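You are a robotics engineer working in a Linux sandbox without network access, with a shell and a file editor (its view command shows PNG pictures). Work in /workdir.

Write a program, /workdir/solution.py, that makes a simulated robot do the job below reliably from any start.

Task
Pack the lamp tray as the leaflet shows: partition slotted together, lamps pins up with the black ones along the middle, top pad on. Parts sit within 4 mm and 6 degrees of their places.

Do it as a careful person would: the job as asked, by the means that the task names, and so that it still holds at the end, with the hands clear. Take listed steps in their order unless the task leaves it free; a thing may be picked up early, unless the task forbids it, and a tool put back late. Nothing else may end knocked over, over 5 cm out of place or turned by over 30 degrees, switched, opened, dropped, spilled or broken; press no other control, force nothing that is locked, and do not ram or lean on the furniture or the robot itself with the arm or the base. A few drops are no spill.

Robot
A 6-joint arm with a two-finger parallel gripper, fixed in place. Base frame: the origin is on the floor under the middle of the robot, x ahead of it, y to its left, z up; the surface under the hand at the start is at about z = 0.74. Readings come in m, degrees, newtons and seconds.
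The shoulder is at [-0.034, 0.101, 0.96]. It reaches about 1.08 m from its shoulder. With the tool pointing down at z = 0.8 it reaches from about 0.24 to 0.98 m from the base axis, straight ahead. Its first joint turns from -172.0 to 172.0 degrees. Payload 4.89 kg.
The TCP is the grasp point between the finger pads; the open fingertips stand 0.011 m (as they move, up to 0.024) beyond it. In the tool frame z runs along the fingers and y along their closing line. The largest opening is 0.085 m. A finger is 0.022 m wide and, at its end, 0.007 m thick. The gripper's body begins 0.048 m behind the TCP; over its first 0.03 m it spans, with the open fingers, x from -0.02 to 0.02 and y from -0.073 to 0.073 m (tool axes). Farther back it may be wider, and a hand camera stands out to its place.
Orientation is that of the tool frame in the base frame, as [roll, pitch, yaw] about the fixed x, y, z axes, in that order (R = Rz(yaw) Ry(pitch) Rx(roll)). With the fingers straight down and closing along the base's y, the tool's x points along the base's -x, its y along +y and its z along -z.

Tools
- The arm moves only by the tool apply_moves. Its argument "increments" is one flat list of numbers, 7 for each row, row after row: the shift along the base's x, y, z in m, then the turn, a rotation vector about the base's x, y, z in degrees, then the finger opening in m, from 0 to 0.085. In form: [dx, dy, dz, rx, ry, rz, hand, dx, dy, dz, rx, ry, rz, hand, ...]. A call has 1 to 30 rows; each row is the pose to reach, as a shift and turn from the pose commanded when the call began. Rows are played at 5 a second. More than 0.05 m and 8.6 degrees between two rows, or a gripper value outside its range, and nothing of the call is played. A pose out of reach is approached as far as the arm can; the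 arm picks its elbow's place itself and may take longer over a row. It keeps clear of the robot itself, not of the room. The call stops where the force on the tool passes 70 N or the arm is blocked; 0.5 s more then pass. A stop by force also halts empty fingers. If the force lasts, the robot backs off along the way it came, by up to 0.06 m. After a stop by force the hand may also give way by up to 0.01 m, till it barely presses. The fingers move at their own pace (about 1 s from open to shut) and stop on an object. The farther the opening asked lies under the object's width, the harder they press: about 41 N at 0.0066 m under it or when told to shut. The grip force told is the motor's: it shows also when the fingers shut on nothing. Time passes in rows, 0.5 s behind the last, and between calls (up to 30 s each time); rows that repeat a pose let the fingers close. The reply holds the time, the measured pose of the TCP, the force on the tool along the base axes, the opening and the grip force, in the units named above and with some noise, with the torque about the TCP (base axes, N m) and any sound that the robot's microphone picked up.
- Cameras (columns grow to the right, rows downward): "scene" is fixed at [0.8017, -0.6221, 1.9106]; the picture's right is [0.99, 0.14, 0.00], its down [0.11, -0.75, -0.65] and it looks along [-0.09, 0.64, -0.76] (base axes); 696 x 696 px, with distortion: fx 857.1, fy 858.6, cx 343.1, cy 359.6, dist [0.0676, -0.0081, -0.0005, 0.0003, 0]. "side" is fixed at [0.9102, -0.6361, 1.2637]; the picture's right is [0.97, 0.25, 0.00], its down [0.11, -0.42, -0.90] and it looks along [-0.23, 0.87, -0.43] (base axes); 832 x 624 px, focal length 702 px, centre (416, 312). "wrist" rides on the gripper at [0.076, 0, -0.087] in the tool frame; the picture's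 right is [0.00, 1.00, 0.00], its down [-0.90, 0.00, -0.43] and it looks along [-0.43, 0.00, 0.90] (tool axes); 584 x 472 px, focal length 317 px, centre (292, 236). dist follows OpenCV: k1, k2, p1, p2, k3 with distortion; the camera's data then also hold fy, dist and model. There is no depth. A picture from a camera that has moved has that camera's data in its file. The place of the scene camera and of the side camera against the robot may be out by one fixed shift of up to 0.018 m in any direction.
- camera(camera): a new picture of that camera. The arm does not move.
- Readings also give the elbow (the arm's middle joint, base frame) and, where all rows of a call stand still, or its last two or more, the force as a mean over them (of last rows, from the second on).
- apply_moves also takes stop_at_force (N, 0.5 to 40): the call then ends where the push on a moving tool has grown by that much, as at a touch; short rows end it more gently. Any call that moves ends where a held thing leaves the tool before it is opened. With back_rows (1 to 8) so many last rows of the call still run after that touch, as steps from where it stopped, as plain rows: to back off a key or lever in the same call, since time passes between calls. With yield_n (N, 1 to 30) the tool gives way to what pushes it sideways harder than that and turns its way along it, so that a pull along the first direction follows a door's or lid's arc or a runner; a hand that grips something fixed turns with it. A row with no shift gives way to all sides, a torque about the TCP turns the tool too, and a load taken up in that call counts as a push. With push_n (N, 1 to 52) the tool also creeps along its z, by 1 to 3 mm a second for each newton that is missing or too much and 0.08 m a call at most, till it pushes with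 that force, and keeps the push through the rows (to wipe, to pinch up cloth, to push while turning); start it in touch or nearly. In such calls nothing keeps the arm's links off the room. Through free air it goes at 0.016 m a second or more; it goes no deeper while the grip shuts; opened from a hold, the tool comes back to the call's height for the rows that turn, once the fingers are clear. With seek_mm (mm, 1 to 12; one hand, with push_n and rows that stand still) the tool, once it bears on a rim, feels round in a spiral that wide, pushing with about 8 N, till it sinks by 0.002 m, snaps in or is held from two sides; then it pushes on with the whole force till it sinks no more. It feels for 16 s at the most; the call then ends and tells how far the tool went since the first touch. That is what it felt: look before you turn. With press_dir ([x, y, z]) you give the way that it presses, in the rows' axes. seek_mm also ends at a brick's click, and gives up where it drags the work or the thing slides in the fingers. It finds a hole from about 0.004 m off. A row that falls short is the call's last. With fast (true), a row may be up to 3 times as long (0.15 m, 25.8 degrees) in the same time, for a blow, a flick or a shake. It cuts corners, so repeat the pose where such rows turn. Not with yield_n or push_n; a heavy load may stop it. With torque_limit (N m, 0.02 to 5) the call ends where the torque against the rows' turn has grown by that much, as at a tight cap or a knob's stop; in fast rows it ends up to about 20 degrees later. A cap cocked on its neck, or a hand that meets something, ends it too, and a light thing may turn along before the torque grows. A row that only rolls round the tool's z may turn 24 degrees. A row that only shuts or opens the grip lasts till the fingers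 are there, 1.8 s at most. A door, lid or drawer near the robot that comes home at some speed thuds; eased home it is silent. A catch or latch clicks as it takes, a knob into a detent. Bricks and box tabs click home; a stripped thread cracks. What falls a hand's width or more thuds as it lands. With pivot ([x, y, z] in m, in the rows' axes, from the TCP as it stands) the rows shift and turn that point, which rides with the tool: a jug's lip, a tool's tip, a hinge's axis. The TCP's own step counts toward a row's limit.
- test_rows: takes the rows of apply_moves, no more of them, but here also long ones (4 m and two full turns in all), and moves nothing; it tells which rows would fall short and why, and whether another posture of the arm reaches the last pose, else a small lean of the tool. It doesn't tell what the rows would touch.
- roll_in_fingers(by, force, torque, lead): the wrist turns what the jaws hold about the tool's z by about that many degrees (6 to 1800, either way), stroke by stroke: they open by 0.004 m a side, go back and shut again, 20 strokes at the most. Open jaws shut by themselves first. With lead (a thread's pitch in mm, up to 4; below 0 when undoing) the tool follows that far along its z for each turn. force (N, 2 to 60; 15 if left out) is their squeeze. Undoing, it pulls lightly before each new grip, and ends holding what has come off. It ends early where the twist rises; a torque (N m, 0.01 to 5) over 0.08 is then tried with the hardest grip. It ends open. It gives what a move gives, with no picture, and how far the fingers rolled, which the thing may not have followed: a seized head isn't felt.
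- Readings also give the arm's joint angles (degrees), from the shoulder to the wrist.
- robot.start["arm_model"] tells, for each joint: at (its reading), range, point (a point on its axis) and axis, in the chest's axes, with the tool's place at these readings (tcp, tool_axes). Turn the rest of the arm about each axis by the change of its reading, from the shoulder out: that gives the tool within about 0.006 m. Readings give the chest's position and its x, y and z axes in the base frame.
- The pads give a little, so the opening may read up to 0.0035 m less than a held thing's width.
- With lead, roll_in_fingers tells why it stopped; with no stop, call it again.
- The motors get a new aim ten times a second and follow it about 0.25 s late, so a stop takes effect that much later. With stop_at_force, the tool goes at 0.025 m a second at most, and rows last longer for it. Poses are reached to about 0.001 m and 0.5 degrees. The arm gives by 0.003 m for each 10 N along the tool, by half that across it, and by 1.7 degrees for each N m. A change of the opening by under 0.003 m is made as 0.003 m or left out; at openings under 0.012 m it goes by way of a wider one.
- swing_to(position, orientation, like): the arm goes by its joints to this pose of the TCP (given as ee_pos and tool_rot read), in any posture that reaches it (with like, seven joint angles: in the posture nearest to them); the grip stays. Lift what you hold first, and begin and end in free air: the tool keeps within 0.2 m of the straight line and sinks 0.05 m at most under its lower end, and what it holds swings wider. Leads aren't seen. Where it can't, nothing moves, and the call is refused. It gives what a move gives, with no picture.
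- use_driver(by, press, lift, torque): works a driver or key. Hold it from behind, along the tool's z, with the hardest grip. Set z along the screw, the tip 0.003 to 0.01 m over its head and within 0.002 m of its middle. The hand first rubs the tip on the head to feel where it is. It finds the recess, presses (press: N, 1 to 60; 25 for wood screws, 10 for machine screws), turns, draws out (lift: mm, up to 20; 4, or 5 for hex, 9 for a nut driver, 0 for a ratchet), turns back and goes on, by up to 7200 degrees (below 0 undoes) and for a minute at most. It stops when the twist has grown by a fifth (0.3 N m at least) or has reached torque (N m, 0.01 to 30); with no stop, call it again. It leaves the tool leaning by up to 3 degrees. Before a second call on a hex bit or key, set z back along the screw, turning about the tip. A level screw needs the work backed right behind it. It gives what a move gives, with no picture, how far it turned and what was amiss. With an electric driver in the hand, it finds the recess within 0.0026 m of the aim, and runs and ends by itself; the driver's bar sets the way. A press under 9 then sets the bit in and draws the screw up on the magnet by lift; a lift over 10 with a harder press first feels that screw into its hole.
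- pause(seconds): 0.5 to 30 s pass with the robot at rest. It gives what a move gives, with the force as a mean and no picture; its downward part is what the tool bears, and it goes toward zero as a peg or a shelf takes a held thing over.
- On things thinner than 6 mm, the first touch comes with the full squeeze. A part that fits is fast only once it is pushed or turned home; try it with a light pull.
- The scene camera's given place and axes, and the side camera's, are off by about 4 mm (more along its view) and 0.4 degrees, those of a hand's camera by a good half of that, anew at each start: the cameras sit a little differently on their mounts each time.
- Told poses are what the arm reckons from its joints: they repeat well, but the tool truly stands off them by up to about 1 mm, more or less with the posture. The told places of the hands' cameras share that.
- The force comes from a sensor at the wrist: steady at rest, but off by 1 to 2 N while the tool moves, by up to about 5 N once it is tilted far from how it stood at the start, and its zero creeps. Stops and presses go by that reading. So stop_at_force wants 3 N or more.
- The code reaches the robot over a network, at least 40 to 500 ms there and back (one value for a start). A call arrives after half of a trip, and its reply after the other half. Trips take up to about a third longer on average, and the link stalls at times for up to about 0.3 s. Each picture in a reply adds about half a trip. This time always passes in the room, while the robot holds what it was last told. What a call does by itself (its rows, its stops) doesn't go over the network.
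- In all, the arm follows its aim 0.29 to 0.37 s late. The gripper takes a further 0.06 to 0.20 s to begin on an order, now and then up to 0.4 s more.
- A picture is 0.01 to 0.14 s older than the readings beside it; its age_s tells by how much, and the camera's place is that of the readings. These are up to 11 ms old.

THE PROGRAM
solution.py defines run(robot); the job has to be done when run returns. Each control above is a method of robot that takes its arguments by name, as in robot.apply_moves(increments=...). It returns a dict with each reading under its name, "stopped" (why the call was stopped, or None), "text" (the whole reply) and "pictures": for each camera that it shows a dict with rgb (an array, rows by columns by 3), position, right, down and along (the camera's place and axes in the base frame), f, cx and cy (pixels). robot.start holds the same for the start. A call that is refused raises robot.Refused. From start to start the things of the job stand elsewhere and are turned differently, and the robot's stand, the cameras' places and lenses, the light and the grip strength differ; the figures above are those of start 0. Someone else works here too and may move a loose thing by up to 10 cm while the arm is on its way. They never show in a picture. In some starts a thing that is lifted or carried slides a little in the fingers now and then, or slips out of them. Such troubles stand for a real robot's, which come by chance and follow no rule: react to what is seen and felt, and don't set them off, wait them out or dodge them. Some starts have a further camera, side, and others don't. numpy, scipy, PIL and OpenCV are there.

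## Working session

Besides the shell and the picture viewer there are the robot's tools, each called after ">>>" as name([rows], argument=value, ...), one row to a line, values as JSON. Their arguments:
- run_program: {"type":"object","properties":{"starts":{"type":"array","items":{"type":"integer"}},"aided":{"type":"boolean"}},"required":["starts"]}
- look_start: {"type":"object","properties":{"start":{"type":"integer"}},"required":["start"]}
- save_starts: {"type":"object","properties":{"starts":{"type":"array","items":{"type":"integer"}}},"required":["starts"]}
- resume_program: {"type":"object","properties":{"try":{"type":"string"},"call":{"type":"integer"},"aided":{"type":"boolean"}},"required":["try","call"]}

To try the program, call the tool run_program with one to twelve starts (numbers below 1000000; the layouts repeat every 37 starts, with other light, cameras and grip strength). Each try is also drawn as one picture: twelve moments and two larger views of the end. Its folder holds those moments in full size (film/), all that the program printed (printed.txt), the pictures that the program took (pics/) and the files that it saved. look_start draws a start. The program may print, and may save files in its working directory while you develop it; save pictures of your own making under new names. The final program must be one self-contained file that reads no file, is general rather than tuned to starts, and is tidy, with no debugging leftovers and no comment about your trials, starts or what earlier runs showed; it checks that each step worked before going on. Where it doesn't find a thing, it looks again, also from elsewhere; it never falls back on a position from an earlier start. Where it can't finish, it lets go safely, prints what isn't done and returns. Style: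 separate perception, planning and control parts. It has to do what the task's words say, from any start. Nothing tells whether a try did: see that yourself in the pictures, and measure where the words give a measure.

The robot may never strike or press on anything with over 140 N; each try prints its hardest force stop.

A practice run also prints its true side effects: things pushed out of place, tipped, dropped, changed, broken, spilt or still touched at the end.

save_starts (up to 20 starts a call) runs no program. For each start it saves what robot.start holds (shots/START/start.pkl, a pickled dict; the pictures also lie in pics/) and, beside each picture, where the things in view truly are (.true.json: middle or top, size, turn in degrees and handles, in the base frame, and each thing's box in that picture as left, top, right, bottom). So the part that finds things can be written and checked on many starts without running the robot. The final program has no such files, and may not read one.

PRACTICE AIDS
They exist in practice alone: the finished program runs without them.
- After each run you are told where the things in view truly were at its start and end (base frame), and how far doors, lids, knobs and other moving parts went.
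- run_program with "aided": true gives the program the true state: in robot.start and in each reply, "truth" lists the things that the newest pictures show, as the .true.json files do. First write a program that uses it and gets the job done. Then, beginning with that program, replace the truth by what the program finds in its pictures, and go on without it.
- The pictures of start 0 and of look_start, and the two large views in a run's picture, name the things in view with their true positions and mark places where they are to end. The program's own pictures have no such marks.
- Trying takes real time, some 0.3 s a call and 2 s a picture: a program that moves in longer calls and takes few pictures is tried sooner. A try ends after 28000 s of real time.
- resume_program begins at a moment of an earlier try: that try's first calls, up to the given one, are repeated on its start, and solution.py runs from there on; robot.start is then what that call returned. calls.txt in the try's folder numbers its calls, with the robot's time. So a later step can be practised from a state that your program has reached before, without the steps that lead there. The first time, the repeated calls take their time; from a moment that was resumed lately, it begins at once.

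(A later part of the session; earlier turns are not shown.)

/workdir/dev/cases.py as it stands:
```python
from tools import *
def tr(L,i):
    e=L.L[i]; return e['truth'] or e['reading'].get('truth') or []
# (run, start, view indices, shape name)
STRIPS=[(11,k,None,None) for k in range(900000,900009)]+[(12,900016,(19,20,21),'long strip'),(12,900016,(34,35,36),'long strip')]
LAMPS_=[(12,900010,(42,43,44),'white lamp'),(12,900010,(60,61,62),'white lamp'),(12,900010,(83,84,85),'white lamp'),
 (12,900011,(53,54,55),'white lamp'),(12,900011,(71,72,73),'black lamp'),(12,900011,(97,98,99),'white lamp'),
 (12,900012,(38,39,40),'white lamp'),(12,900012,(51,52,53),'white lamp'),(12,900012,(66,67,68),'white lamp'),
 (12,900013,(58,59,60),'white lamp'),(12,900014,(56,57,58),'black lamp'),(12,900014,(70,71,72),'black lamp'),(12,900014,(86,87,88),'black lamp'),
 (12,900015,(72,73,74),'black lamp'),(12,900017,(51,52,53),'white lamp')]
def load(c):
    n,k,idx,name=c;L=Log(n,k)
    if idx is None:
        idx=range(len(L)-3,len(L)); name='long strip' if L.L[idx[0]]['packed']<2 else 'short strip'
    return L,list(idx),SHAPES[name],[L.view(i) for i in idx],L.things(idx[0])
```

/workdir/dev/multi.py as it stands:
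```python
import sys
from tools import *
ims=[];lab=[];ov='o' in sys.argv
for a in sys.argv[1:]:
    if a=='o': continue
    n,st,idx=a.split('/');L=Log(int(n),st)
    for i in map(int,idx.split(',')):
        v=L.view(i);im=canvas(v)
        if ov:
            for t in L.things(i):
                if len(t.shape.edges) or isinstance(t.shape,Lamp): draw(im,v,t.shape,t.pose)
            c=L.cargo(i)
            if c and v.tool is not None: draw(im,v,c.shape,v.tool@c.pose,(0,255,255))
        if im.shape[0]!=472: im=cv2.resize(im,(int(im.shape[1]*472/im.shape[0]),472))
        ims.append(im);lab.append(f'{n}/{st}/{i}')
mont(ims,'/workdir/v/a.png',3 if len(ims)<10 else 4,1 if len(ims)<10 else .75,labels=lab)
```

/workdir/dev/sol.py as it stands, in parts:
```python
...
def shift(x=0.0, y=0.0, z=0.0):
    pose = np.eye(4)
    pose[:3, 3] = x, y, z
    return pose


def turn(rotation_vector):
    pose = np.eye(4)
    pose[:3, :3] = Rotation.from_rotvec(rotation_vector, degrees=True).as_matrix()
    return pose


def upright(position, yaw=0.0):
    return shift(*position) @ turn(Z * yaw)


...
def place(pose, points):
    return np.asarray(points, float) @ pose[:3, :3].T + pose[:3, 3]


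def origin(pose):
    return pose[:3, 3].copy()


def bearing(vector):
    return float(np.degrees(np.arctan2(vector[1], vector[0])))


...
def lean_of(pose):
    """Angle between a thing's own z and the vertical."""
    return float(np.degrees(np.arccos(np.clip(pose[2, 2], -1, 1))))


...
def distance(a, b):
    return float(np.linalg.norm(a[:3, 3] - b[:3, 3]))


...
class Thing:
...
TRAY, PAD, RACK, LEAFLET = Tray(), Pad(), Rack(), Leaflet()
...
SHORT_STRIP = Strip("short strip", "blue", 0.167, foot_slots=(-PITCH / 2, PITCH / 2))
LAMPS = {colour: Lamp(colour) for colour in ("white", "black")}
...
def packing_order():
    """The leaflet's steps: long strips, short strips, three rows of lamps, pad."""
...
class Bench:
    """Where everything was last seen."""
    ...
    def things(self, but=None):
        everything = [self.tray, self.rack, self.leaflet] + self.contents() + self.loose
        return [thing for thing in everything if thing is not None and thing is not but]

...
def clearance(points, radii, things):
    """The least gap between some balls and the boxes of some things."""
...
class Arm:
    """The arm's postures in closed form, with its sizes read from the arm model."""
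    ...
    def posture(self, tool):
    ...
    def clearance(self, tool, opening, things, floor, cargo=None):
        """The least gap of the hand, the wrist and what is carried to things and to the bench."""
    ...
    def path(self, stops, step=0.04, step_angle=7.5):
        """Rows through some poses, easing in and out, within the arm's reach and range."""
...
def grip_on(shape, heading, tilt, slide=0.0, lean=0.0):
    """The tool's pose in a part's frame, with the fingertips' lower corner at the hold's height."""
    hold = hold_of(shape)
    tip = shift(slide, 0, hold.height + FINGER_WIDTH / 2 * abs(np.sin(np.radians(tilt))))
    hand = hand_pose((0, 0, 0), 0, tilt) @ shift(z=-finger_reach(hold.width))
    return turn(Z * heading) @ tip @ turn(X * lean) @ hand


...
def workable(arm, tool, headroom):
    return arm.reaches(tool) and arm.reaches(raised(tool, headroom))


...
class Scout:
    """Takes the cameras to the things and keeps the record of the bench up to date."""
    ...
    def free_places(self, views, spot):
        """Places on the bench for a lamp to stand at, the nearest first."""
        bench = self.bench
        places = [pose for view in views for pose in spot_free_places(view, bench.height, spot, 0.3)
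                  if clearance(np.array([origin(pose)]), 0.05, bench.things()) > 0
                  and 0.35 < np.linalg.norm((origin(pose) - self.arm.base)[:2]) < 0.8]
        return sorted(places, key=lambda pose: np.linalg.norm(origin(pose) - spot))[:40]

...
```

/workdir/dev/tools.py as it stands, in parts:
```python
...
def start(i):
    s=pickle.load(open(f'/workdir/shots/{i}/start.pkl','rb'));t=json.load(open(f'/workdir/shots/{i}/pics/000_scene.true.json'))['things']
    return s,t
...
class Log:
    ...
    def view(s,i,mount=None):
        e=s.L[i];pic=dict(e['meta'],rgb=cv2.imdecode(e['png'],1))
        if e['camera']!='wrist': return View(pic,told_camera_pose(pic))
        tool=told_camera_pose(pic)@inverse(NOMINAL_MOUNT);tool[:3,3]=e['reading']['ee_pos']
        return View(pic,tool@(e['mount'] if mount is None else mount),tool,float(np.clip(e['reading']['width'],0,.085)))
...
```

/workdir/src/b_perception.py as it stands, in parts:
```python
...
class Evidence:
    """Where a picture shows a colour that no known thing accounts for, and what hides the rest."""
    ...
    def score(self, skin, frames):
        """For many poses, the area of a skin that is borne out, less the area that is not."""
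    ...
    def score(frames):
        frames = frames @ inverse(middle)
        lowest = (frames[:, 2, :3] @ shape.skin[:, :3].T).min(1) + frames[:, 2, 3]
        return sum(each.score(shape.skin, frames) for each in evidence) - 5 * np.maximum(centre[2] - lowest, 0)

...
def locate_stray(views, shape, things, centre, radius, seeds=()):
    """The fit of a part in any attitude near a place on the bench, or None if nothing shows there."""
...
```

>>> run_program(starts=[900020,900021,900022,900023,900024,900025], aided=true)

```text
start 900020: the program ran to its end; ended at 2123 s after 1027 calls; force stops 0; side effects: none; picture: runs/013_start900020/film.png
truly, at the start (base frame, m): lamp tray middle [0.737, 0.235, 0.764], turned -139.0 degrees; long partition strip middle [0.82, -0.035, 0.766], turned -69.0 degrees; long partition strip middle [0.852, -0.022, 0.766], turned -69.0 degrees; short partition strip middle [0.725, -0.071, 0.766], turned -69.0 degrees; short partition strip middle [0.756, -0.059, 0.766], turned -69.0 degrees; short partition strip middle [0.788, -0.047, 0.766], turned -69.0 degrees; white spot lamp middle [0.433, 0.238, 0.769], turned 34.0 degrees; white spot lamp middle [0.309, 0.312, 0.769], turned -121.0 degrees; white spot lamp middle [0.616, 0.014, 0.769], turned -27.0 degrees; white spot lamp middle [0.448, 0.43, 0.769], turned -166.0 degrees; black spot lamp middle [0.56, 0.091, 0.769], turned 6.0 degrees; black spot lamp middle [0.352, 0.386, 0.769], turned -143.0 degrees; black spot lamp middle [0.595, 0.307, 0.769], turned 63.0 degrees; black spot lamp middle [0.53, 0.484, 0.769], turned 80.0 degrees; white spot lamp middle [0.601, 0.536, 0.769], turned -114.0 degrees; white spot lamp middle [0.456,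 0.145, 0.769], turned 126.0 degrees
truly, at the end (base frame, m): lamp tray middle [0.737, 0.236, 0.764], turned -139.0 degrees; long partition strip middle [0.718, 0.258, 0.762], turned 41.0 degrees; long partition strip middle [0.756, 0.214, 0.762], turned 41.0 degrees; short partition strip middle [0.725, -0.071, 0.766], turned -69.0 degrees; short partition strip middle [0.757, 0.006, 0.779], turned -66.0 degrees; short partition strip middle [0.737, 0.236, 0.762], turned -49.0 degrees; white spot lamp middle [0.433, 0.238, 0.769], turned 34.0 degrees; white spot lamp middle [0.309, 0.312, 0.769], turned -121.0 degrees; white spot lamp middle [0.616, 0.014, 0.769], turned -27.0 degrees; white spot lamp middle [0.448, 0.43, 0.769], turned -166.0 degrees; black spot lamp middle [0.56, 0.091, 0.769], turned 6.0 degrees; black spot lamp middle [0.352, 0.386, 0.769], turned -143.0 degrees; black spot lamp middle [0.595, 0.307, 0.769], turned 63.0 degrees; black spot lamp middle [0.53, 0.484, 0.769], turned 80.0 degrees; white spot lamp middle [0.601, 0.536, 0.769], turned -114.0 degrees; white spot lamp middle [0.456, 0.145, 0.769], turned 126.0 degrees
                                                                                                                                                                                                                                                                                                                                                                                                                                                                                                                                                                                                                                                                                                                                                                                                                                                                                                                                                                                                                                                                                                                                                                                                                                                                       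                                                                                                                                                                                                                                                                                                                                                                                                                                                                                                                                                                                                                                                                                                                                                                                                                                                                                       
SUMMARY packed 3 events ['SLIPPED short strip 189 191', 'AGAIN short strip', 'SEARCH short strip', 'AGAIN short strip', 'SEARCH short strip', 'AGAIN short strip', 'SEARCH short strip', 'AGAIN short strip', 'SEARCH short strip', 'AGAIN short strip', 'SEARCH short strip', 'AGAIN short strip', 'SEARCH short strip', 'AGAIN short strip', 'SEARCH short strip', 'AGAIN short strip']
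cpu 383.33198945000004 calls 1027 pics 451

start 900021: the program ran to its end; ended at 1137 s after 515 calls; force stops 0; side effects: none; picture: runs/013_start900021/film.png
truly, at the start (base frame, m): lamp tray middle [0.747, 0.223, 0.764], turned -71.0 degrees; long partition strip middle [0.853, -0.087, 0.766], turned -44.0 degrees; long partition strip middle [0.877, -0.062, 0.766], turned -44.0 degrees; short partition strip middle [0.782, -0.16, 0.766], turned -44.0 degrees; short partition strip middle [0.806, -0.135, 0.766], turned -44.0 degrees; short partition strip middle [0.83, -0.111, 0.766], turned -44.0 degrees; white spot lamp middle [0.696, -0.041, 0.769], turned -143.0 degrees; white spot lamp middle [0.361, 0.373, 0.769], turned 174.0 degrees; white spot lamp middle [0.521, 0.199, 0.769], turned 32.0 degrees; white spot lamp middle [0.527, 0.312, 0.769], turned 154.0 degrees; black spot lamp middle [0.427, 0.266, 0.769], turned -114.0 degrees; black spot lamp middle [0.502, 0.097, 0.769], turned 164.0 degrees; black spot lamp middle [0.72, 0.502, 0.769], turned -144.0 degrees; black spot lamp middle [0.508, 0.445, 0.769], turned 113.0 degrees; white spot lamp middle [0.66, 0.06, 0.769], turned -136.0 degrees; white spot lamp middle [0.393, 0.465, 0.769], turned -179.0 degrees
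truly, at the end (base frame, m): lamp tray middle [0.746, 0.223, 0.764], turned -71.0 degrees; long partition strip middle [0.72, 0.213, 0.762], turned -71.0 degrees; long partition strip middle [0.773, 0.233, 0.762], turned -71.0 degrees; short partition strip middle [0.765, 0.169, 0.762], turned 20.0 degrees; short partition strip middle [0.728, 0.277, 0.762], turned 20.0 degrees; short partition strip middle [0.746, 0.223, 0.762], turned 21.0 degrees; white spot lamp middle [0.663, 0.282, 0.773], turned 109.0 degrees; white spot lamp middle [0.361, 0.373, 0.769], turned 174.0 degrees; white spot lamp middle [0.773, 0.322, 0.773], turned 111.0 degrees; white spot lamp middle [0.809, 0.214, 0.773], turned 109.0 degrees; black spot lamp middle [0.755, 0.196, 0.773], turned 110.0 degrees; black spot lamp middle [0.719, 0.303, 0.773], turned 109.0 degrees; black spot lamp middle [0.737, 0.25, 0.773], turned 108.0 degrees; black spot lamp middle [0.773, 0.141, 0.773], turned 108.0 degrees; white spot lamp middle [0.791, 0.269, 0.773], turned -71.0 degrees; white spot lamp middle [0.393, 0.465, 0.769], turned -179.0 degrees
                                                                                                                                                                                                                                                                                                                                                                                                                                                                                                                                                                                                                                                                                                                                                                                                                                                                                                                                                                                                                                                                                                                                                                                                                                                                                                            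                                                                                                                                                                                                                                                                                                                                                                                                                                                                                                                                                                                                                                                                                                                                                                                                                                                              
SUMMARY packed 14 events ['INJECT black lamp', 'SLIPPED black lamp 348 90', 'RESCUE black lamp 12 781', 'AGAIN black lamp', 'INJECT black lamp', 'SLIPPED black lamp 380 96', 'RESCUE black lamp 0 782', 'AGAIN black lamp', 'INJECT white lamp', 'SLIPPED white lamp 333 91', 'RESCUE white lamp 0 745', 'AGAIN white lamp', 'INJECT white lamp', 'SLIPPED white lamp 332 91']
cpu 93.39904241699999 calls 515 pics 130

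start 900022: the program ran to its end; ended at 1274 s after 608 calls; force stops 0; side effects: none; picture: runs/013_start900022/film.png
truly, at the start (base frame, m): lamp tray middle [0.745, 0.138, 0.764], turned -45.0 degrees; long partition strip middle [0.866, -0.178, 0.766], turned -51.0 degrees; long partition strip middle [0.892, -0.157, 0.766], turned -51.0 degrees; short partition strip middle [0.787, -0.242, 0.766], turned -51.0 degrees; short partition strip middle [0.813, -0.221, 0.766], turned -51.0 degrees; short partition strip middle [0.839, -0.199, 0.766], turned -51.0 degrees; white spot lamp middle [0.46, 0.115, 0.769], turned -32.0 degrees; white spot lamp middle [0.311, 0.278, 0.769], turned -81.0 degrees; white spot lamp middle [0.499, 0.224, 0.769], turned 119.0 degrees; white spot lamp middle [0.654, 0.013, 0.769], turned -167.0 degrees; black spot lamp middle [0.38, 0.206, 0.769], turned -50.0 degrees; black spot lamp middle [0.413, 0.3, 0.769], turned 6.0 degrees; black spot lamp middle [0.608, 0.254, 0.769], turned 64.0 degrees; black spot lamp middle [0.562, 0.338, 0.769], turned 127.0 degrees; white spot lamp middle [0.612, 0.086, 0.769], turned 46.0 degrees; white spot lamp middle [0.456, 0.377, 0.769], turned -162.0 degrees
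truly, at the end (base frame, m): lamp tray middle [0.745, 0.138, 0.764], turned -44.0 degrees; long partition strip middle [0.726, 0.117, 0.762], turned -44.0 degrees; long partition strip middle [0.765, 0.158, 0.762], turned -44.0 degrees; short partition strip middle [0.787, 0.098, 0.762], turned 47.0 degrees; short partition strip middle [0.704, 0.178, 0.762], turned 46.0 degrees; short partition strip middle [0.746, 0.138, 0.762], turned 45.0 degrees; white spot lamp middle [0.846, 0.119, 0.773], turned -45.0 degrees; white spot lamp middle [0.726, 0.077, 0.773], turned -45.0 degrees; white spot lamp middle [0.805, 0.159, 0.773], turned 134.0 degrees; white spot lamp middle [0.765, 0.198, 0.773], turned -46.0 degrees; black spot lamp middle [0.806, 0.078, 0.773], turned -46.0 degrees; black spot lamp middle [0.765, 0.117, 0.773], turned -44.0 degrees; black spot lamp middle [0.684, 0.196, 0.773], turned 136.0 degrees; black spot lamp middle [0.725, 0.158, 0.773], turned 135.0 degrees; white spot lamp middle [0.724, 0.239, 0.773], turned 136.0 degrees; white spot lamp middle [0.684, 0.116, 0.773], turned 136.0 degrees
                                                                                                                                                                                                                                                                                                                                                                                                                                                                                                                                                                                                                                                                                                                                                                                                                                                                                                                                                                                                                                                                                                                                                                                                                                                                                                           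                                                                                                                                                                                                                                                                                                                                                                                                                                                                                                                                                                                                                                                                                                                                                                                                        
SUMMARY packed 18 events ['INJECT white lamp', 'SLIPPED white lamp 167 117', 'RESCUE white lamp 69 767', 'AGAIN white lamp', 'INJECT white lamp', 'SLIPPED white lamp 396 90', 'RESCUE white lamp 0 781', 'AGAIN white lamp', 'INJECT white lamp', 'SLIPPED white lamp 204 133', 'AGAIN white lamp', 'INJECT white lamp', 'SLIPPED white lamp 220 171', 'AGAIN white lamp', 'INJECT top pad', 'SLIPPED top pad 421 143', 'REGRIP top pad']
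cpu 109.579847712 calls 608 pics 146

start 900023: the program ran to its end; ended at 1197 s after 539 calls; force stops 0; side effects: none; picture: runs/013_start900023/film.png
truly, at the start (base frame, m): lamp tray middle [0.716, 0.264, 0.764], turned -44.0 degrees; long partition strip middle [0.835, 0.01, 0.766], turned -61.0 degrees; long partition strip middle [0.865, 0.026, 0.766], turned -61.0 degrees; short partition strip middle [0.746, -0.039, 0.766], turned -61.0 degrees; short partition strip middle [0.775, -0.022, 0.766], turned -61.0 degrees; short partition strip middle [0.805, -0.006, 0.766], turned -61.0 degrees; white spot lamp middle [0.499, 0.336, 0.769], turned -41.0 degrees; white spot lamp middle [0.329, 0.406, 0.769], turned 22.0 degrees; white spot lamp middle [0.646, 0.472, 0.769], turned -106.0 degrees; white spot lamp middle [0.531, 0.194, 0.769], turned -178.0 degrees; black spot lamp middle [0.656, 0.115, 0.769], turned 66.0 degrees; black spot lamp middle [0.398, 0.46, 0.769], turned 10.0 degrees; black spot lamp middle [0.554, 0.391, 0.769], turned -44.0 degrees; black spot lamp middle [0.554, 0.5, 0.769], turned 112.0 degrees; white spot lamp middle [0.455, 0.401, 0.769], turned 135.0 degrees; white spot lamp middle [0.471, 0.553, 0.769], turned -177.0 degrees
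truly, at the end (base frame, m): lamp tray middle [0.715, 0.264, 0.764], turned -44.0 degrees; long partition strip middle [0.696, 0.243, 0.762], turned -44.0 degrees; long partition strip middle [0.735, 0.284, 0.762], turned -44.0 degrees; short partition strip middle [0.756, 0.224, 0.762], turned 46.0 degrees; short partition strip middle [0.674, 0.303, 0.762], turned 46.0 degrees; short partition strip middle [0.715, 0.263, 0.762], turned 46.0 degrees; white spot lamp middle [0.775, 0.285, 0.773], turned -45.0 degrees; white spot lamp middle [0.329, 0.406, 0.769], turned 22.0 degrees; white spot lamp middle [0.734, 0.324, 0.773], turned -45.0 degrees; white spot lamp middle [0.693, 0.363, 0.773], turned 138.0 degrees; black spot lamp middle [0.653, 0.322, 0.773], turned 136.0 degrees; black spot lamp middle [0.735, 0.243, 0.773], turned -43.0 degrees; black spot lamp middle [0.511, 0.422, 0.757], turned -160.0 degrees; black spot lamp middle [0.694, 0.283, 0.773], turned 136.0 degrees; white spot lamp middle [0.816, 0.246, 0.773], turned 136.0 degrees; white spot lamp middle [0.471, 0.553, 0.769], turned -177.0 degrees
                                                                                                                                                                                                                                                                                                                                                                                                                                                                                                                                                                                                                                                                                                                                                                                                                                                                                                                                                                                                                                                                                                                                                                                                                                                                                                          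                                                                                                                                                                                                                                                                                                                                                                                                                                                                                                                                                                                                                                                                                                                                                                                                                                                                                                                                                                                                                            
SUMMARY packed 12 events ['INJECT white lamp', 'SLIPPED white lamp 331 117', 'RESCUE white lamp 0 746', 'AGAIN white lamp', 'INJECT black lamp', 'SLIPPED black lamp 145 110', 'AGAIN black lamp', 'SEARCH black lamp']
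cpu 141.809235491 calls 539 pics 167

start 900024: the program ran to its end; ended at 1367 s after 639 calls; force stops 0; side effects: none; picture: runs/013_start900024/film.png
truly, at the start (base frame, m): lamp tray middle [0.864, 0.164, 0.764], turned 59.0 degrees; long partition strip middle [1.001, -0.078, 0.766], turned -40.0 degrees; long partition strip middle [1.023, -0.052, 0.766], turned -40.0 degrees; short partition strip middle [0.935, -0.156, 0.766], turned -40.0 degrees; short partition strip middle [0.957, -0.13, 0.766], turned -40.0 degrees; short partition strip middle [0.979, -0.104, 0.766], turned -40.0 degrees; white spot lamp middle [0.609, 0.179, 0.769], turned -24.0 degrees; white spot lamp middle [0.512, 0.292, 0.769], turned 84.0 degrees; white spot lamp middle [0.748, 0.594, 0.769], turned 1.0 degrees; white spot lamp middle [0.655, 0.39, 0.769], turned -84.0 degrees; black spot lamp middle [0.665, 0.098, 0.769], turned -118.0 degrees; black spot lamp middle [0.54, 0.39, 0.769], turned 10.0 degrees; black spot lamp middle [0.723, 0.324, 0.769], turned 137.0 degrees; black spot lamp middle [0.798, 0.507, 0.769], turned 88.0 degrees; white spot lamp middle [0.654, 0.27, 0.769], turned 86.0 degrees; white spot lamp middle [0.588, 0.469, 0.769], turned -164.0 degrees
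truly, at the end (base frame, m): lamp tray middle [0.865, 0.164, 0.764], turned 59.0 degrees; long partition strip middle [0.84, 0.179, 0.762], turned -121.0 degrees; long partition strip middle [0.889, 0.149, 0.762], turned -121.0 degrees; short partition strip middle [0.835, 0.116, 0.762], turned -31.0 degrees; short partition strip middle [0.894, 0.213, 0.762], turned -31.0 degrees; short partition strip middle [0.865, 0.164, 0.762], turned -31.0 degrees; white spot lamp middle [0.929, 0.158, 0.773], turned 58.0 degrees; white spot lamp middle [0.831, 0.218, 0.773], turned 59.0 degrees; white spot lamp middle [0.771, 0.12, 0.773], turned -118.0 degrees; white spot lamp middle [0.87, 0.061, 0.773], turned -120.0 degrees; black spot lamp middle [0.908, 0.238, 0.773], turned -118.0 degrees; black spot lamp middle [0.821, 0.091, 0.773], turned 60.0 degrees; black spot lamp middle [0.879, 0.189, 0.773], turned 59.0 degrees; black spot lamp middle [0.849, 0.139, 0.773], turned 59.0 degrees; white spot lamp middle [0.958, 0.208, 0.773], turned -124.0 degrees; white spot lamp middle [0.802, 0.169, 0.773], turned -119.0 degrees
                                                                                                                                                                                                                                                                                                                                                                                                                                                                                                                                                                                                                                                                                                                                                                                                                                                                                                                                                                                                                                                                                                                                                                                                                                                                                                          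                                                                                                                                                                                                                                                                                                                                                                                                                                                                                                                                                                                                                                                                                       
SUMMARY packed 18 events ['INJECT white lamp', 'SLIPPED white lamp 127 237', 'AGAIN white lamp', 'INJECT white lamp', 'SLIPPED white lamp 327 90', 'RESCUE white lamp 0 781', 'AGAIN white lamp', 'INJECT white lamp', 'SLIPPED white lamp 312 96', 'RESCUE white lamp 0 781', 'AGAIN white lamp', 'INJECT white lamp', 'SLIPPED white lamp 294 144', 'AGAIN white lamp', 'SHORT 7', 'SHORT 6', 'SHORT 6', 'DOUBT white lamp', 'DOUBT white lamp', 'DOUBT white lamp', 'INJECT top pad', 'SLIPPED top pad 237 223', 'REGRIP top pad', 'LOSTTRAY', 'SHORT 11']
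cpu 92.814572637 calls 639 pics 153

start 900025: the program ran to its end; ended at 1557 s after 675 calls; force stops 0; side effects: none; picture: runs/013_start900025/film.png
truly, at the start (base frame, m): lamp tray middle [0.743, 0.274, 0.764], turned 58.0 degrees; long partition strip middle [0.83, 0.005, 0.766], turned -55.0 degrees; long partition strip middle [0.858, 0.024, 0.766], turned -55.0 degrees; short partition strip middle [0.746, -0.053, 0.766], turned -55.0 degrees; short partition strip middle [0.774, -0.034, 0.766], turned -55.0 degrees; short partition strip middle [0.802, -0.014, 0.766], turned -55.0 degrees; white spot lamp middle [0.641, 0.072, 0.769], turned 33.0 degrees; white spot lamp middle [0.395, 0.321, 0.769], turned -78.0 degrees; white spot lamp middle [0.655, 0.666, 0.769], turned -133.0 degrees; white spot lamp middle [0.511, 0.339, 0.769], turned -101.0 degrees; black spot lamp middle [0.458, 0.267, 0.769], turned -52.0 degrees; black spot lamp middle [0.341, 0.4, 0.769], turned 174.0 degrees; black spot lamp middle [0.498, 0.203, 0.769], turned -139.0 degrees; black spot lamp middle [0.585, 0.509, 0.769], turned -117.0 degrees; white spot lamp middle [0.471, 0.458, 0.769], turned 146.0 degrees; white spot lamp middle [0.663, 0.427, 0.769], turned 36.0 degrees
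truly, at the end (base frame, m): lamp tray middle [0.742, 0.275, 0.764], turned 58.0 degrees; long partition strip middle [0.718, 0.291, 0.762], turned 58.0 degrees; long partition strip middle [0.767, 0.26, 0.762], turned 58.0 degrees; short partition strip middle [0.713, 0.227, 0.762], turned -32.0 degrees; short partition strip middle [0.773, 0.324, 0.762], turned -31.0 degrees; short partition strip middle [0.743, 0.275, 0.762], turned -32.0 degrees; white spot lamp middle [0.835, 0.318, 0.773], turned 60.0 degrees; white spot lamp middle [0.709, 0.329, 0.773], turned -122.0 degrees; white spot lamp middle [0.679, 0.28, 0.773], turned -121.0 degrees; white spot lamp middle [0.747, 0.172, 0.773], turned 59.0 degrees; black spot lamp middle [0.726, 0.251, 0.773], turned -120.0 degrees; black spot lamp middle [0.697, 0.203, 0.773], turned 56.0 degrees; black spot lamp middle [0.786, 0.348, 0.773], turned -120.0 degrees; black spot lamp middle [0.756, 0.298, 0.773], turned -122.0 degrees; white spot lamp middle [0.738, 0.377, 0.773], turned 59.0 degrees; white spot lamp middle [0.805, 0.269, 0.773], turned 60.0 degrees
                                                                                                                                                                                                                                                                                                                                                                                                                                                                                                                                                                                                                                                                                                                                                                                                                                                                                                                                                                                                                                                                                                                                                                                                                                                                                                             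                                                                                                                                                                                                                                                                                                                                                                                                                                                                                                                                                                                                                                                                                              
SUMMARY packed 18 events ['INJECT white lamp', 'SLIPPED white lamp 236 94', 'RESCUE white lamp 0 746', 'AGAIN white lamp', 'INJECT white lamp', 'SLIPPED white lamp 294 91', 'RESCUE white lamp 46 766', 'AGAIN white lamp', 'INJECT black lamp', 'SLIPPED black lamp 325 90', 'RESCUE black lamp 9 782', 'AGAIN black lamp', 'INJECT black lamp', 'SLIPPED black lamp 155 171', 'AGAIN black lamp', 'DOUBT white lamp', 'DOUBT white lamp', 'DOUBT white lamp', 'DOUBT white lamp', 'INJECT top pad', 'SLIPPED top pad 301 89', 'REGRIP top pad']
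cpu 141.215862097 calls 675 pics 175
```

```bash
cd /workdir && cat > dev/ev.sh <<'E'
# usage: ev.sh RUN START PATTERN N [occurrence]
grep -v "^ *$" /workdir/runs/$(printf %03d $1)_start$2/printed.txt | grep -v "^STOP\|    tray \[" | awk -v p="$3" -v n=$4 -v o=${5:-1} '$0~p{c++; if(c==o){k=n}} k>0{print; k--}' | cut -c1-${W:-130} | sed 's/ call [0-9]* wrist t [0-9.]*//' | awk '/^PIC/{printf "%s ",$2; next}{print}'
E
bash dev/ev.sh 13 900020 SLIPPED 44; echo; echo ====; bash dev/ev.sh 13 900021 SLIPPED 30 4; echo; echo ====; bash dev/ev.sh 13 900023 SLIPPED 22 2;  grep -v "^ *$" runs/013_start900023/printed.txt | tail -22 | cut -c1-150
```

```text
    SLIPPED short strip 189 191 [754.3 107.6 836.7 | -0.1 -0.3 -60.4]
26 27 28     stray short strip 3 1 Fit([747.9 16.8 754.8 | -4.2 2.4 -65.8] 0.47 0.19mm) 1.4881
    AGAIN short strip
29     rack [790.0 -52.0 739.3 | 0.0 0.0 -68.0] (0.6897 0.1333)
30     rack [788.0 -46.0 739.3 | 0.0 0.0 -70.0] (0.7195 0.0000)
31     rack [788.0 -48.0 739.3 | 0.0 0.0 -69.0] (0.7778 0.0000)
32 33 34     rack [764.0 -80.0 739.3 | 0.0 0.0 -70.0] (0.0000 0.6889)
    rack [836.0 2.0 739.3 | 0.0 0.0 -64.0] (0.7667 0.1778)
    rack [802.0 -10.0 739.3 | 0.0 0.0 -66.0] (0.0000 0.7667)
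35 36     rack [756.0 -58.0 739.3 | 0.0 0.0 -70.0] (0.0000 0.9111)
    rack [788.0 -48.0 739.3 | 0.0 0.0 -70.0] (0.9111 0.1444)
    rack [834.0 6.0 739.3 | 0.0 0.0 -64.0] (0.7778 0.1556)
37 38     rack [756.7 -59.7 739.3 | 0.0 0.0 -70.0] (0.0000 0.9000)
    rack [788.7 -47.7 739.3 | 0.0 0.0 -70.0] (0.9000 0.1333)
    rack [834.7 4.3 739.3 | 0.0 0.0 -64.0] (0.7889 0.1667)
39 40 41 42 43 44 45 46 47 48 49     rack [795.5 9.3 739.3 | 0.0 0.0 -66.0] (0.0000 0.8778)
    rack [837.5 -0.7 739.3 | 0.0 0.0 -66.0] (0.7333 0.1667)
    rack [807.5 -14.7 739.3 | 0.0 0.0 -64.0] (0.1556 0.7333)
50 51 
====
    SLIPPED white lamp 332 91 [681.2 242.3 834.9 | -0.3 -0.2 110.9]
120     packed white lamp [-3.7 3.2 0.0 | 0.0 0.0 37.0] 0.1160
121     packed white lamp [3.7 0.5 0.0 | 0.0 0.0 162.0] 0.1014
122     packed white lamp [-2.5 3.5 0.0 | 0.0 0.0 92.0] 0.1523
123     packed white lamp [1.3 -0.5 0.0 | 0.0 0.0 26.0] 0.1426
124 125 126     stray white lamp 3 0 Fit([670.7 291.3 799.0 | -36.0 83.5 35.5] 0.79 0.16mm) 9.3180
127 128 129     stray white lamp 6 0 Fit([670.7 291.3 799.0 | -98.7 -45.4 -103.4] 0.72 0.10mm) 17.2454
Stopped: a white lamp cannot be gripped where it lies. Not packed: white lamp, white lamp, white lamp, top pad.
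SUMMARY packed 14 events ['INJECT black lamp', 'SLIPPED black lamp 348 90', 'RESCUE black lamp 12 781', 'AGAIN black lamp', 'INJEC
cpu 93.39904241699999 calls 515 pics 130

====
    SLIPPED black lamp 145 110 [642.3 323.5 832.7 | -0.1 -0.1 135.5]
74 75 76     stray black lamp 3 1 Fit([661.4 317.8 764.5 | 84.0 79.5 -78.8] 0.31 1.34mm) 0.8325
    AGAIN black lamp
77     lamp [554.6 500.9 740.0 | 0.0 0.0 0.0] [554.1 500.4 740.0 | 0.0 0.0 111.0] 0.7373
78     above [-1.2 -0.1 0.0 | 0.0 0.0 -0.0] 0.6932 0.0001
    gripped 0.0224
79     lowered 0.0003 (-1.4000 0.4000 -0.2000) (-0.0600 -0.1800 0.0500)
80     packed black lamp [0.5 -0.7 0.0 | 0.0 0.0 0.0] 0.7599
81     lamp [398.9 461.1 740.0 | 0.0 0.0 0.0] [397.9 460.3 740.0 | 0.0 0.0 9.0] 0.6265
82     above [-0.0 -0.1 0.0 | 0.0 0.0 0.0] 0.8506 0.0001
    gripped 0.0220
83     lowered 0.0005 (-0.7000 0.2000 -1.0000) (-0.0300 -0.0800 0.0300)
PIC 153 call 511 wrist t 1095.8
PIC 154 call 513 wrist t 1100.5
    stray black lamp 3 2 Fit([360.3 205.4 771.3 | -63.9 12.9 65.2] 0.25 0.48mm) 10.4131
PIC 155 call 515 wrist t 1108.4
PIC 156 call 517 wrist t 1113.5
PIC 157 call 519 wrist t 1118.4
    stray black lamp 6 3 Fit([331.0 182.2 864.3 | 42.6 -117.3 29.0] 0.13 0.44mm) 4.9783
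PIC 158 call 521 wrist t 1129.5
PIC 159 call 523 wrist t 1134.8
PIC 160 call 525 wrist t 1139.6
    stray black lamp 9 9 Fit([334.4 209.8 794.4 | 135.5 38.0 -63.5] 0.09 0.27mm) 1.5452
PIC 161 call 528 wrist t 1158.6
PIC 162 call 530 wrist t 1163.4
PIC 163 call 532 wrist t 1168.5
    stray black lamp 3 0 Fit([522.1 397.8 766.1 | -97.7 84.3 78.0] 0.74 0.20mm) 7.5365
PIC 164 call 534 wrist t 1176.0
PIC 165 call 536 wrist t 1181.2
PIC 166 call 538 wrist t 1186.3
    stray black lamp 6 0 Fit([522.1 398.0 766.3 | -101.7 76.5 73.9] 0.66 0.13mm) 11.1543
Stopped: a black lamp cannot be gripped where it lies. Not packed: black lamp, white lamp, white lamp, white lamp, white lamp, top pad.
SUMMARY packed 12 events ['INJECT white lamp', 'SLIPPED white lamp 331 117', 'RESCUE white lamp 0 746', 'AGAIN white lamp', 'INJECT black lamp', 'SLIP
cpu 141.809235491 calls 539 pics 167
```

```bash
cd /workdir && python3 dev/multi.py 13/900020/26,27,28 13/900021/127,128,129 13/900023/75,164,165; python3 - <<'E'
import sys; sys.path.insert(0,'dev')
from cases import *
for k,i in ((900021,128),(900023,75),(900023,165)):
    print([(t['name'],t['centre'],t['tilt']) for t in tr(Log(13,k),i) if t['tilt']>3])
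E
```

```text
[]
[('black spot lamp', [0.511, 0.422, 0.757], 109)]
[('black spot lamp', [0.511, 0.422, 0.757], 109)]
```

View /workdir/v/a.png

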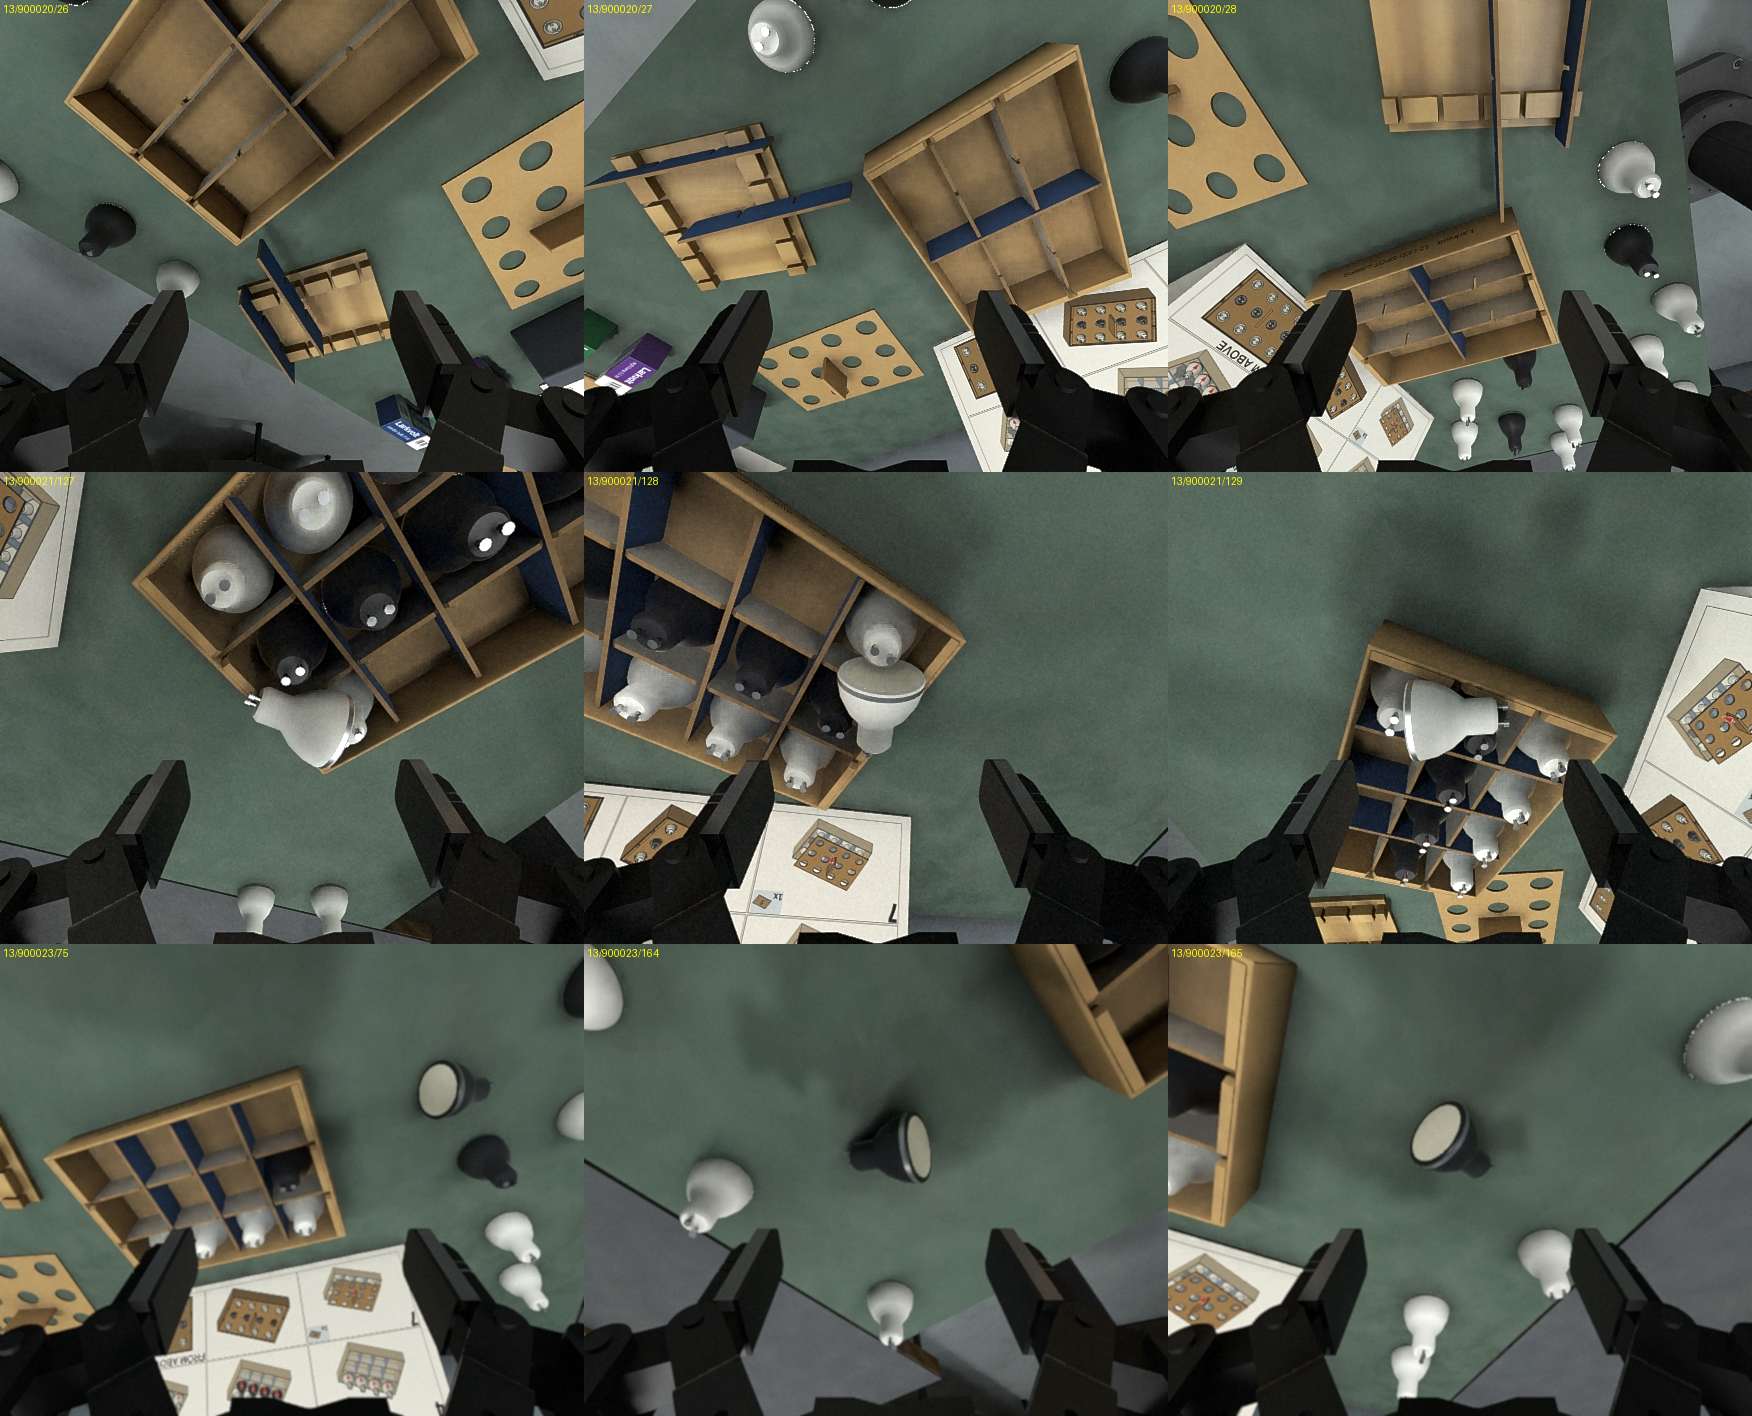

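```bash
cd /workdir && cat > dev/t27.py <<'E'
from cases import *
def setup(n,k,idx):
    L=Log(n,k);s,_=start(k%37);arm=Arm(s);th=L.things(idx[-1]);b=Bench(th[0].pose[2,3])
    b.tray=th[0];b.leaflet=[t for t in th if t.shape is LEAFLET][0];b.rack=([t for t in th if t.shape is RACK]+[None])[0]
    b.packed=packing_order()[:L.L[idx[-1]]['packed']]
    b.loose=[t for t in th if t.shape not in (TRAY,RACK,LEAFLET) and distance(t.pose,b.tray.pose)>.11]
    views=[L.view(i) for i in idx]
    class H: pass
    h=H();h.arm=arm;h.tool=views[0].tool
    return L,arm,b,Scout(h,b),views
def P(x,r): return shift(*np.array(x)/1e3)@turn(np.array(r))
if __name__=='__main__':
  for k,idx,name,pose in ((900021,range(124,130),'white',P([670.7,291.3,799.0],[-98.7,-45.4,-103.4])),(900023,range(161,167),'black',P([522.1,398.0,766.3],[-101.7,76.5,73.9]))):
    L,arm,b,sc,views=setup(13,k,list(idx));lamp=Thing(LAMPS[name],pose)
    pl=sc.free_places(views,origin(pose));print(k,len(pl),'lean',lean_of(pose),'neck',place(pose,(0,0,.043)),b.height)
    dh=bearing(-pose[2,:3]);R=[]
    for h in range(0,360,15):
        for t in range(-88,89,8):
            tool=pose@grip_on(lamp.shape,dh+h,t,.005*np.sin(np.radians(t)))
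            if 180-lean_of(tool)<70: R.append((round(1e3*arm.clearance(tool,.034,b.things(),b.height),1),round(1e3*arm.clearance(tool,.028,b.things(),b.height),1),h,t,workable(arm,tool,.04),round(arm.posture(tool).roll)))
    print(sorted(R)[::-1][:8])
  L,arm,b,sc,views=setup(13,900020,[26,27,28]);print([fmt(t) for t in b.things()])
  ev=[Evidence(v,'blue',b.things()) for v in views]
  tp=upright((.757,.006,.761),-66);print([e.score(SHORT_STRIP.skin,tp[None]) for e in ev])
  for c,r in (((.754,.107),.1),((.755,.04),.15)): locate_stray(views,SHORT_STRIP,b.things(),np.r_[c,b.height],r)
E
python3 dev/t27.py
```

```text
900021 40 lean 88.79789928242228 neck [0.7006 0.3222 0.7999] 0.7395523528123971
[(np.float64(0.6), np.float64(-0.1), 330, 72, np.True_, -11), (np.float64(0.6), np.float64(-0.1), 150, -72, np.False_, 169), (np.float64(-0.1), np.float64(-0.5), 330, 64, np.True_, -5), (np.float64(-0.1), np.float64(-0.5), 150, -64, np.False_, 175), (np.float64(-0.1), np.float64(-0.6), 330, 80, np.True_, -16), (np.float64(-0.1), np.float64(-0.6), 150, -80, np.True_, 164), (np.float64(-1.1), np.float64(-1.6), 330, 56, np.True_, 0), (np.float64(-1.1), np.float64(-1.6), 150, -56, np.False_, -180)]
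900023 40 lean 112.09503031086746 neck [0.5068 0.4348 0.7501] 0.7399542496041371
[(np.float64(0.2), np.float64(-0.3), 0, 88, np.True_, -69), (np.float64(-1.1), np.float64(-1.5), 0, 80, np.True_, -65), (np.float64(-2.1), np.float64(-2.5), 0, 72, np.True_, -60), (np.float64(-5.4), np.float64(-5.2), 345, 88, np.True_, -74), (np.float64(-5.4), np.float64(-5.2), 165, -88, np.True_, 106), (np.float64(-5.4), np.float64(-5.2), 15, 88, np.True_, -67), (np.float64(-6.4), np.float64(-6.4), 0, 64, np.True_, -54), (np.float64(-6.6), np.float64(-6.4), 345, 80, np.True_, -69)]
['tray[737.1 234.9 739.3 | -0.0 -0.0 -139.3]', 'rack[788.0 -46.0 739.3 | 0.0 0.0 -69.0]', 'leaflet[820.0 366.0 739.3 | -28.1 10.8 -41.1]', 'long strip[755.7 213.3 744.3 | -0.0 -0.0 -139.3]', 'long strip[718.5 256.5 744.3 | -0.0 -0.0 -139.3]', 'short strip[737.1 234.9 744.3 | 0.0 0.0 -49.3]', 'short strip[724.5 -70.4 747.3 | 0.0 0.0 -69.0]', 'black lamp[559.1 89.2 739.3 | 0.0 0.0 0.0]', 'white lamp[616.4 13.5 739.3 | 0.0 0.0 0.0]', 'black lamp[595.9 308.9 739.3 | 0.0 0.0 0.0]']
[array([-0.0001]), array([0.0038]), array([-0.0047])]
    stray short strip 3 1 Fit([744.5 24.4 754.8 | -4.0 2.7 -65.7] 0.49 0.15mm) 0.5436
    stray short strip 3 2 Fit([753.6 4.7 754.7 | -3.9 2.4 -65.7] 0.55 0.14mm) 2.2147
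```

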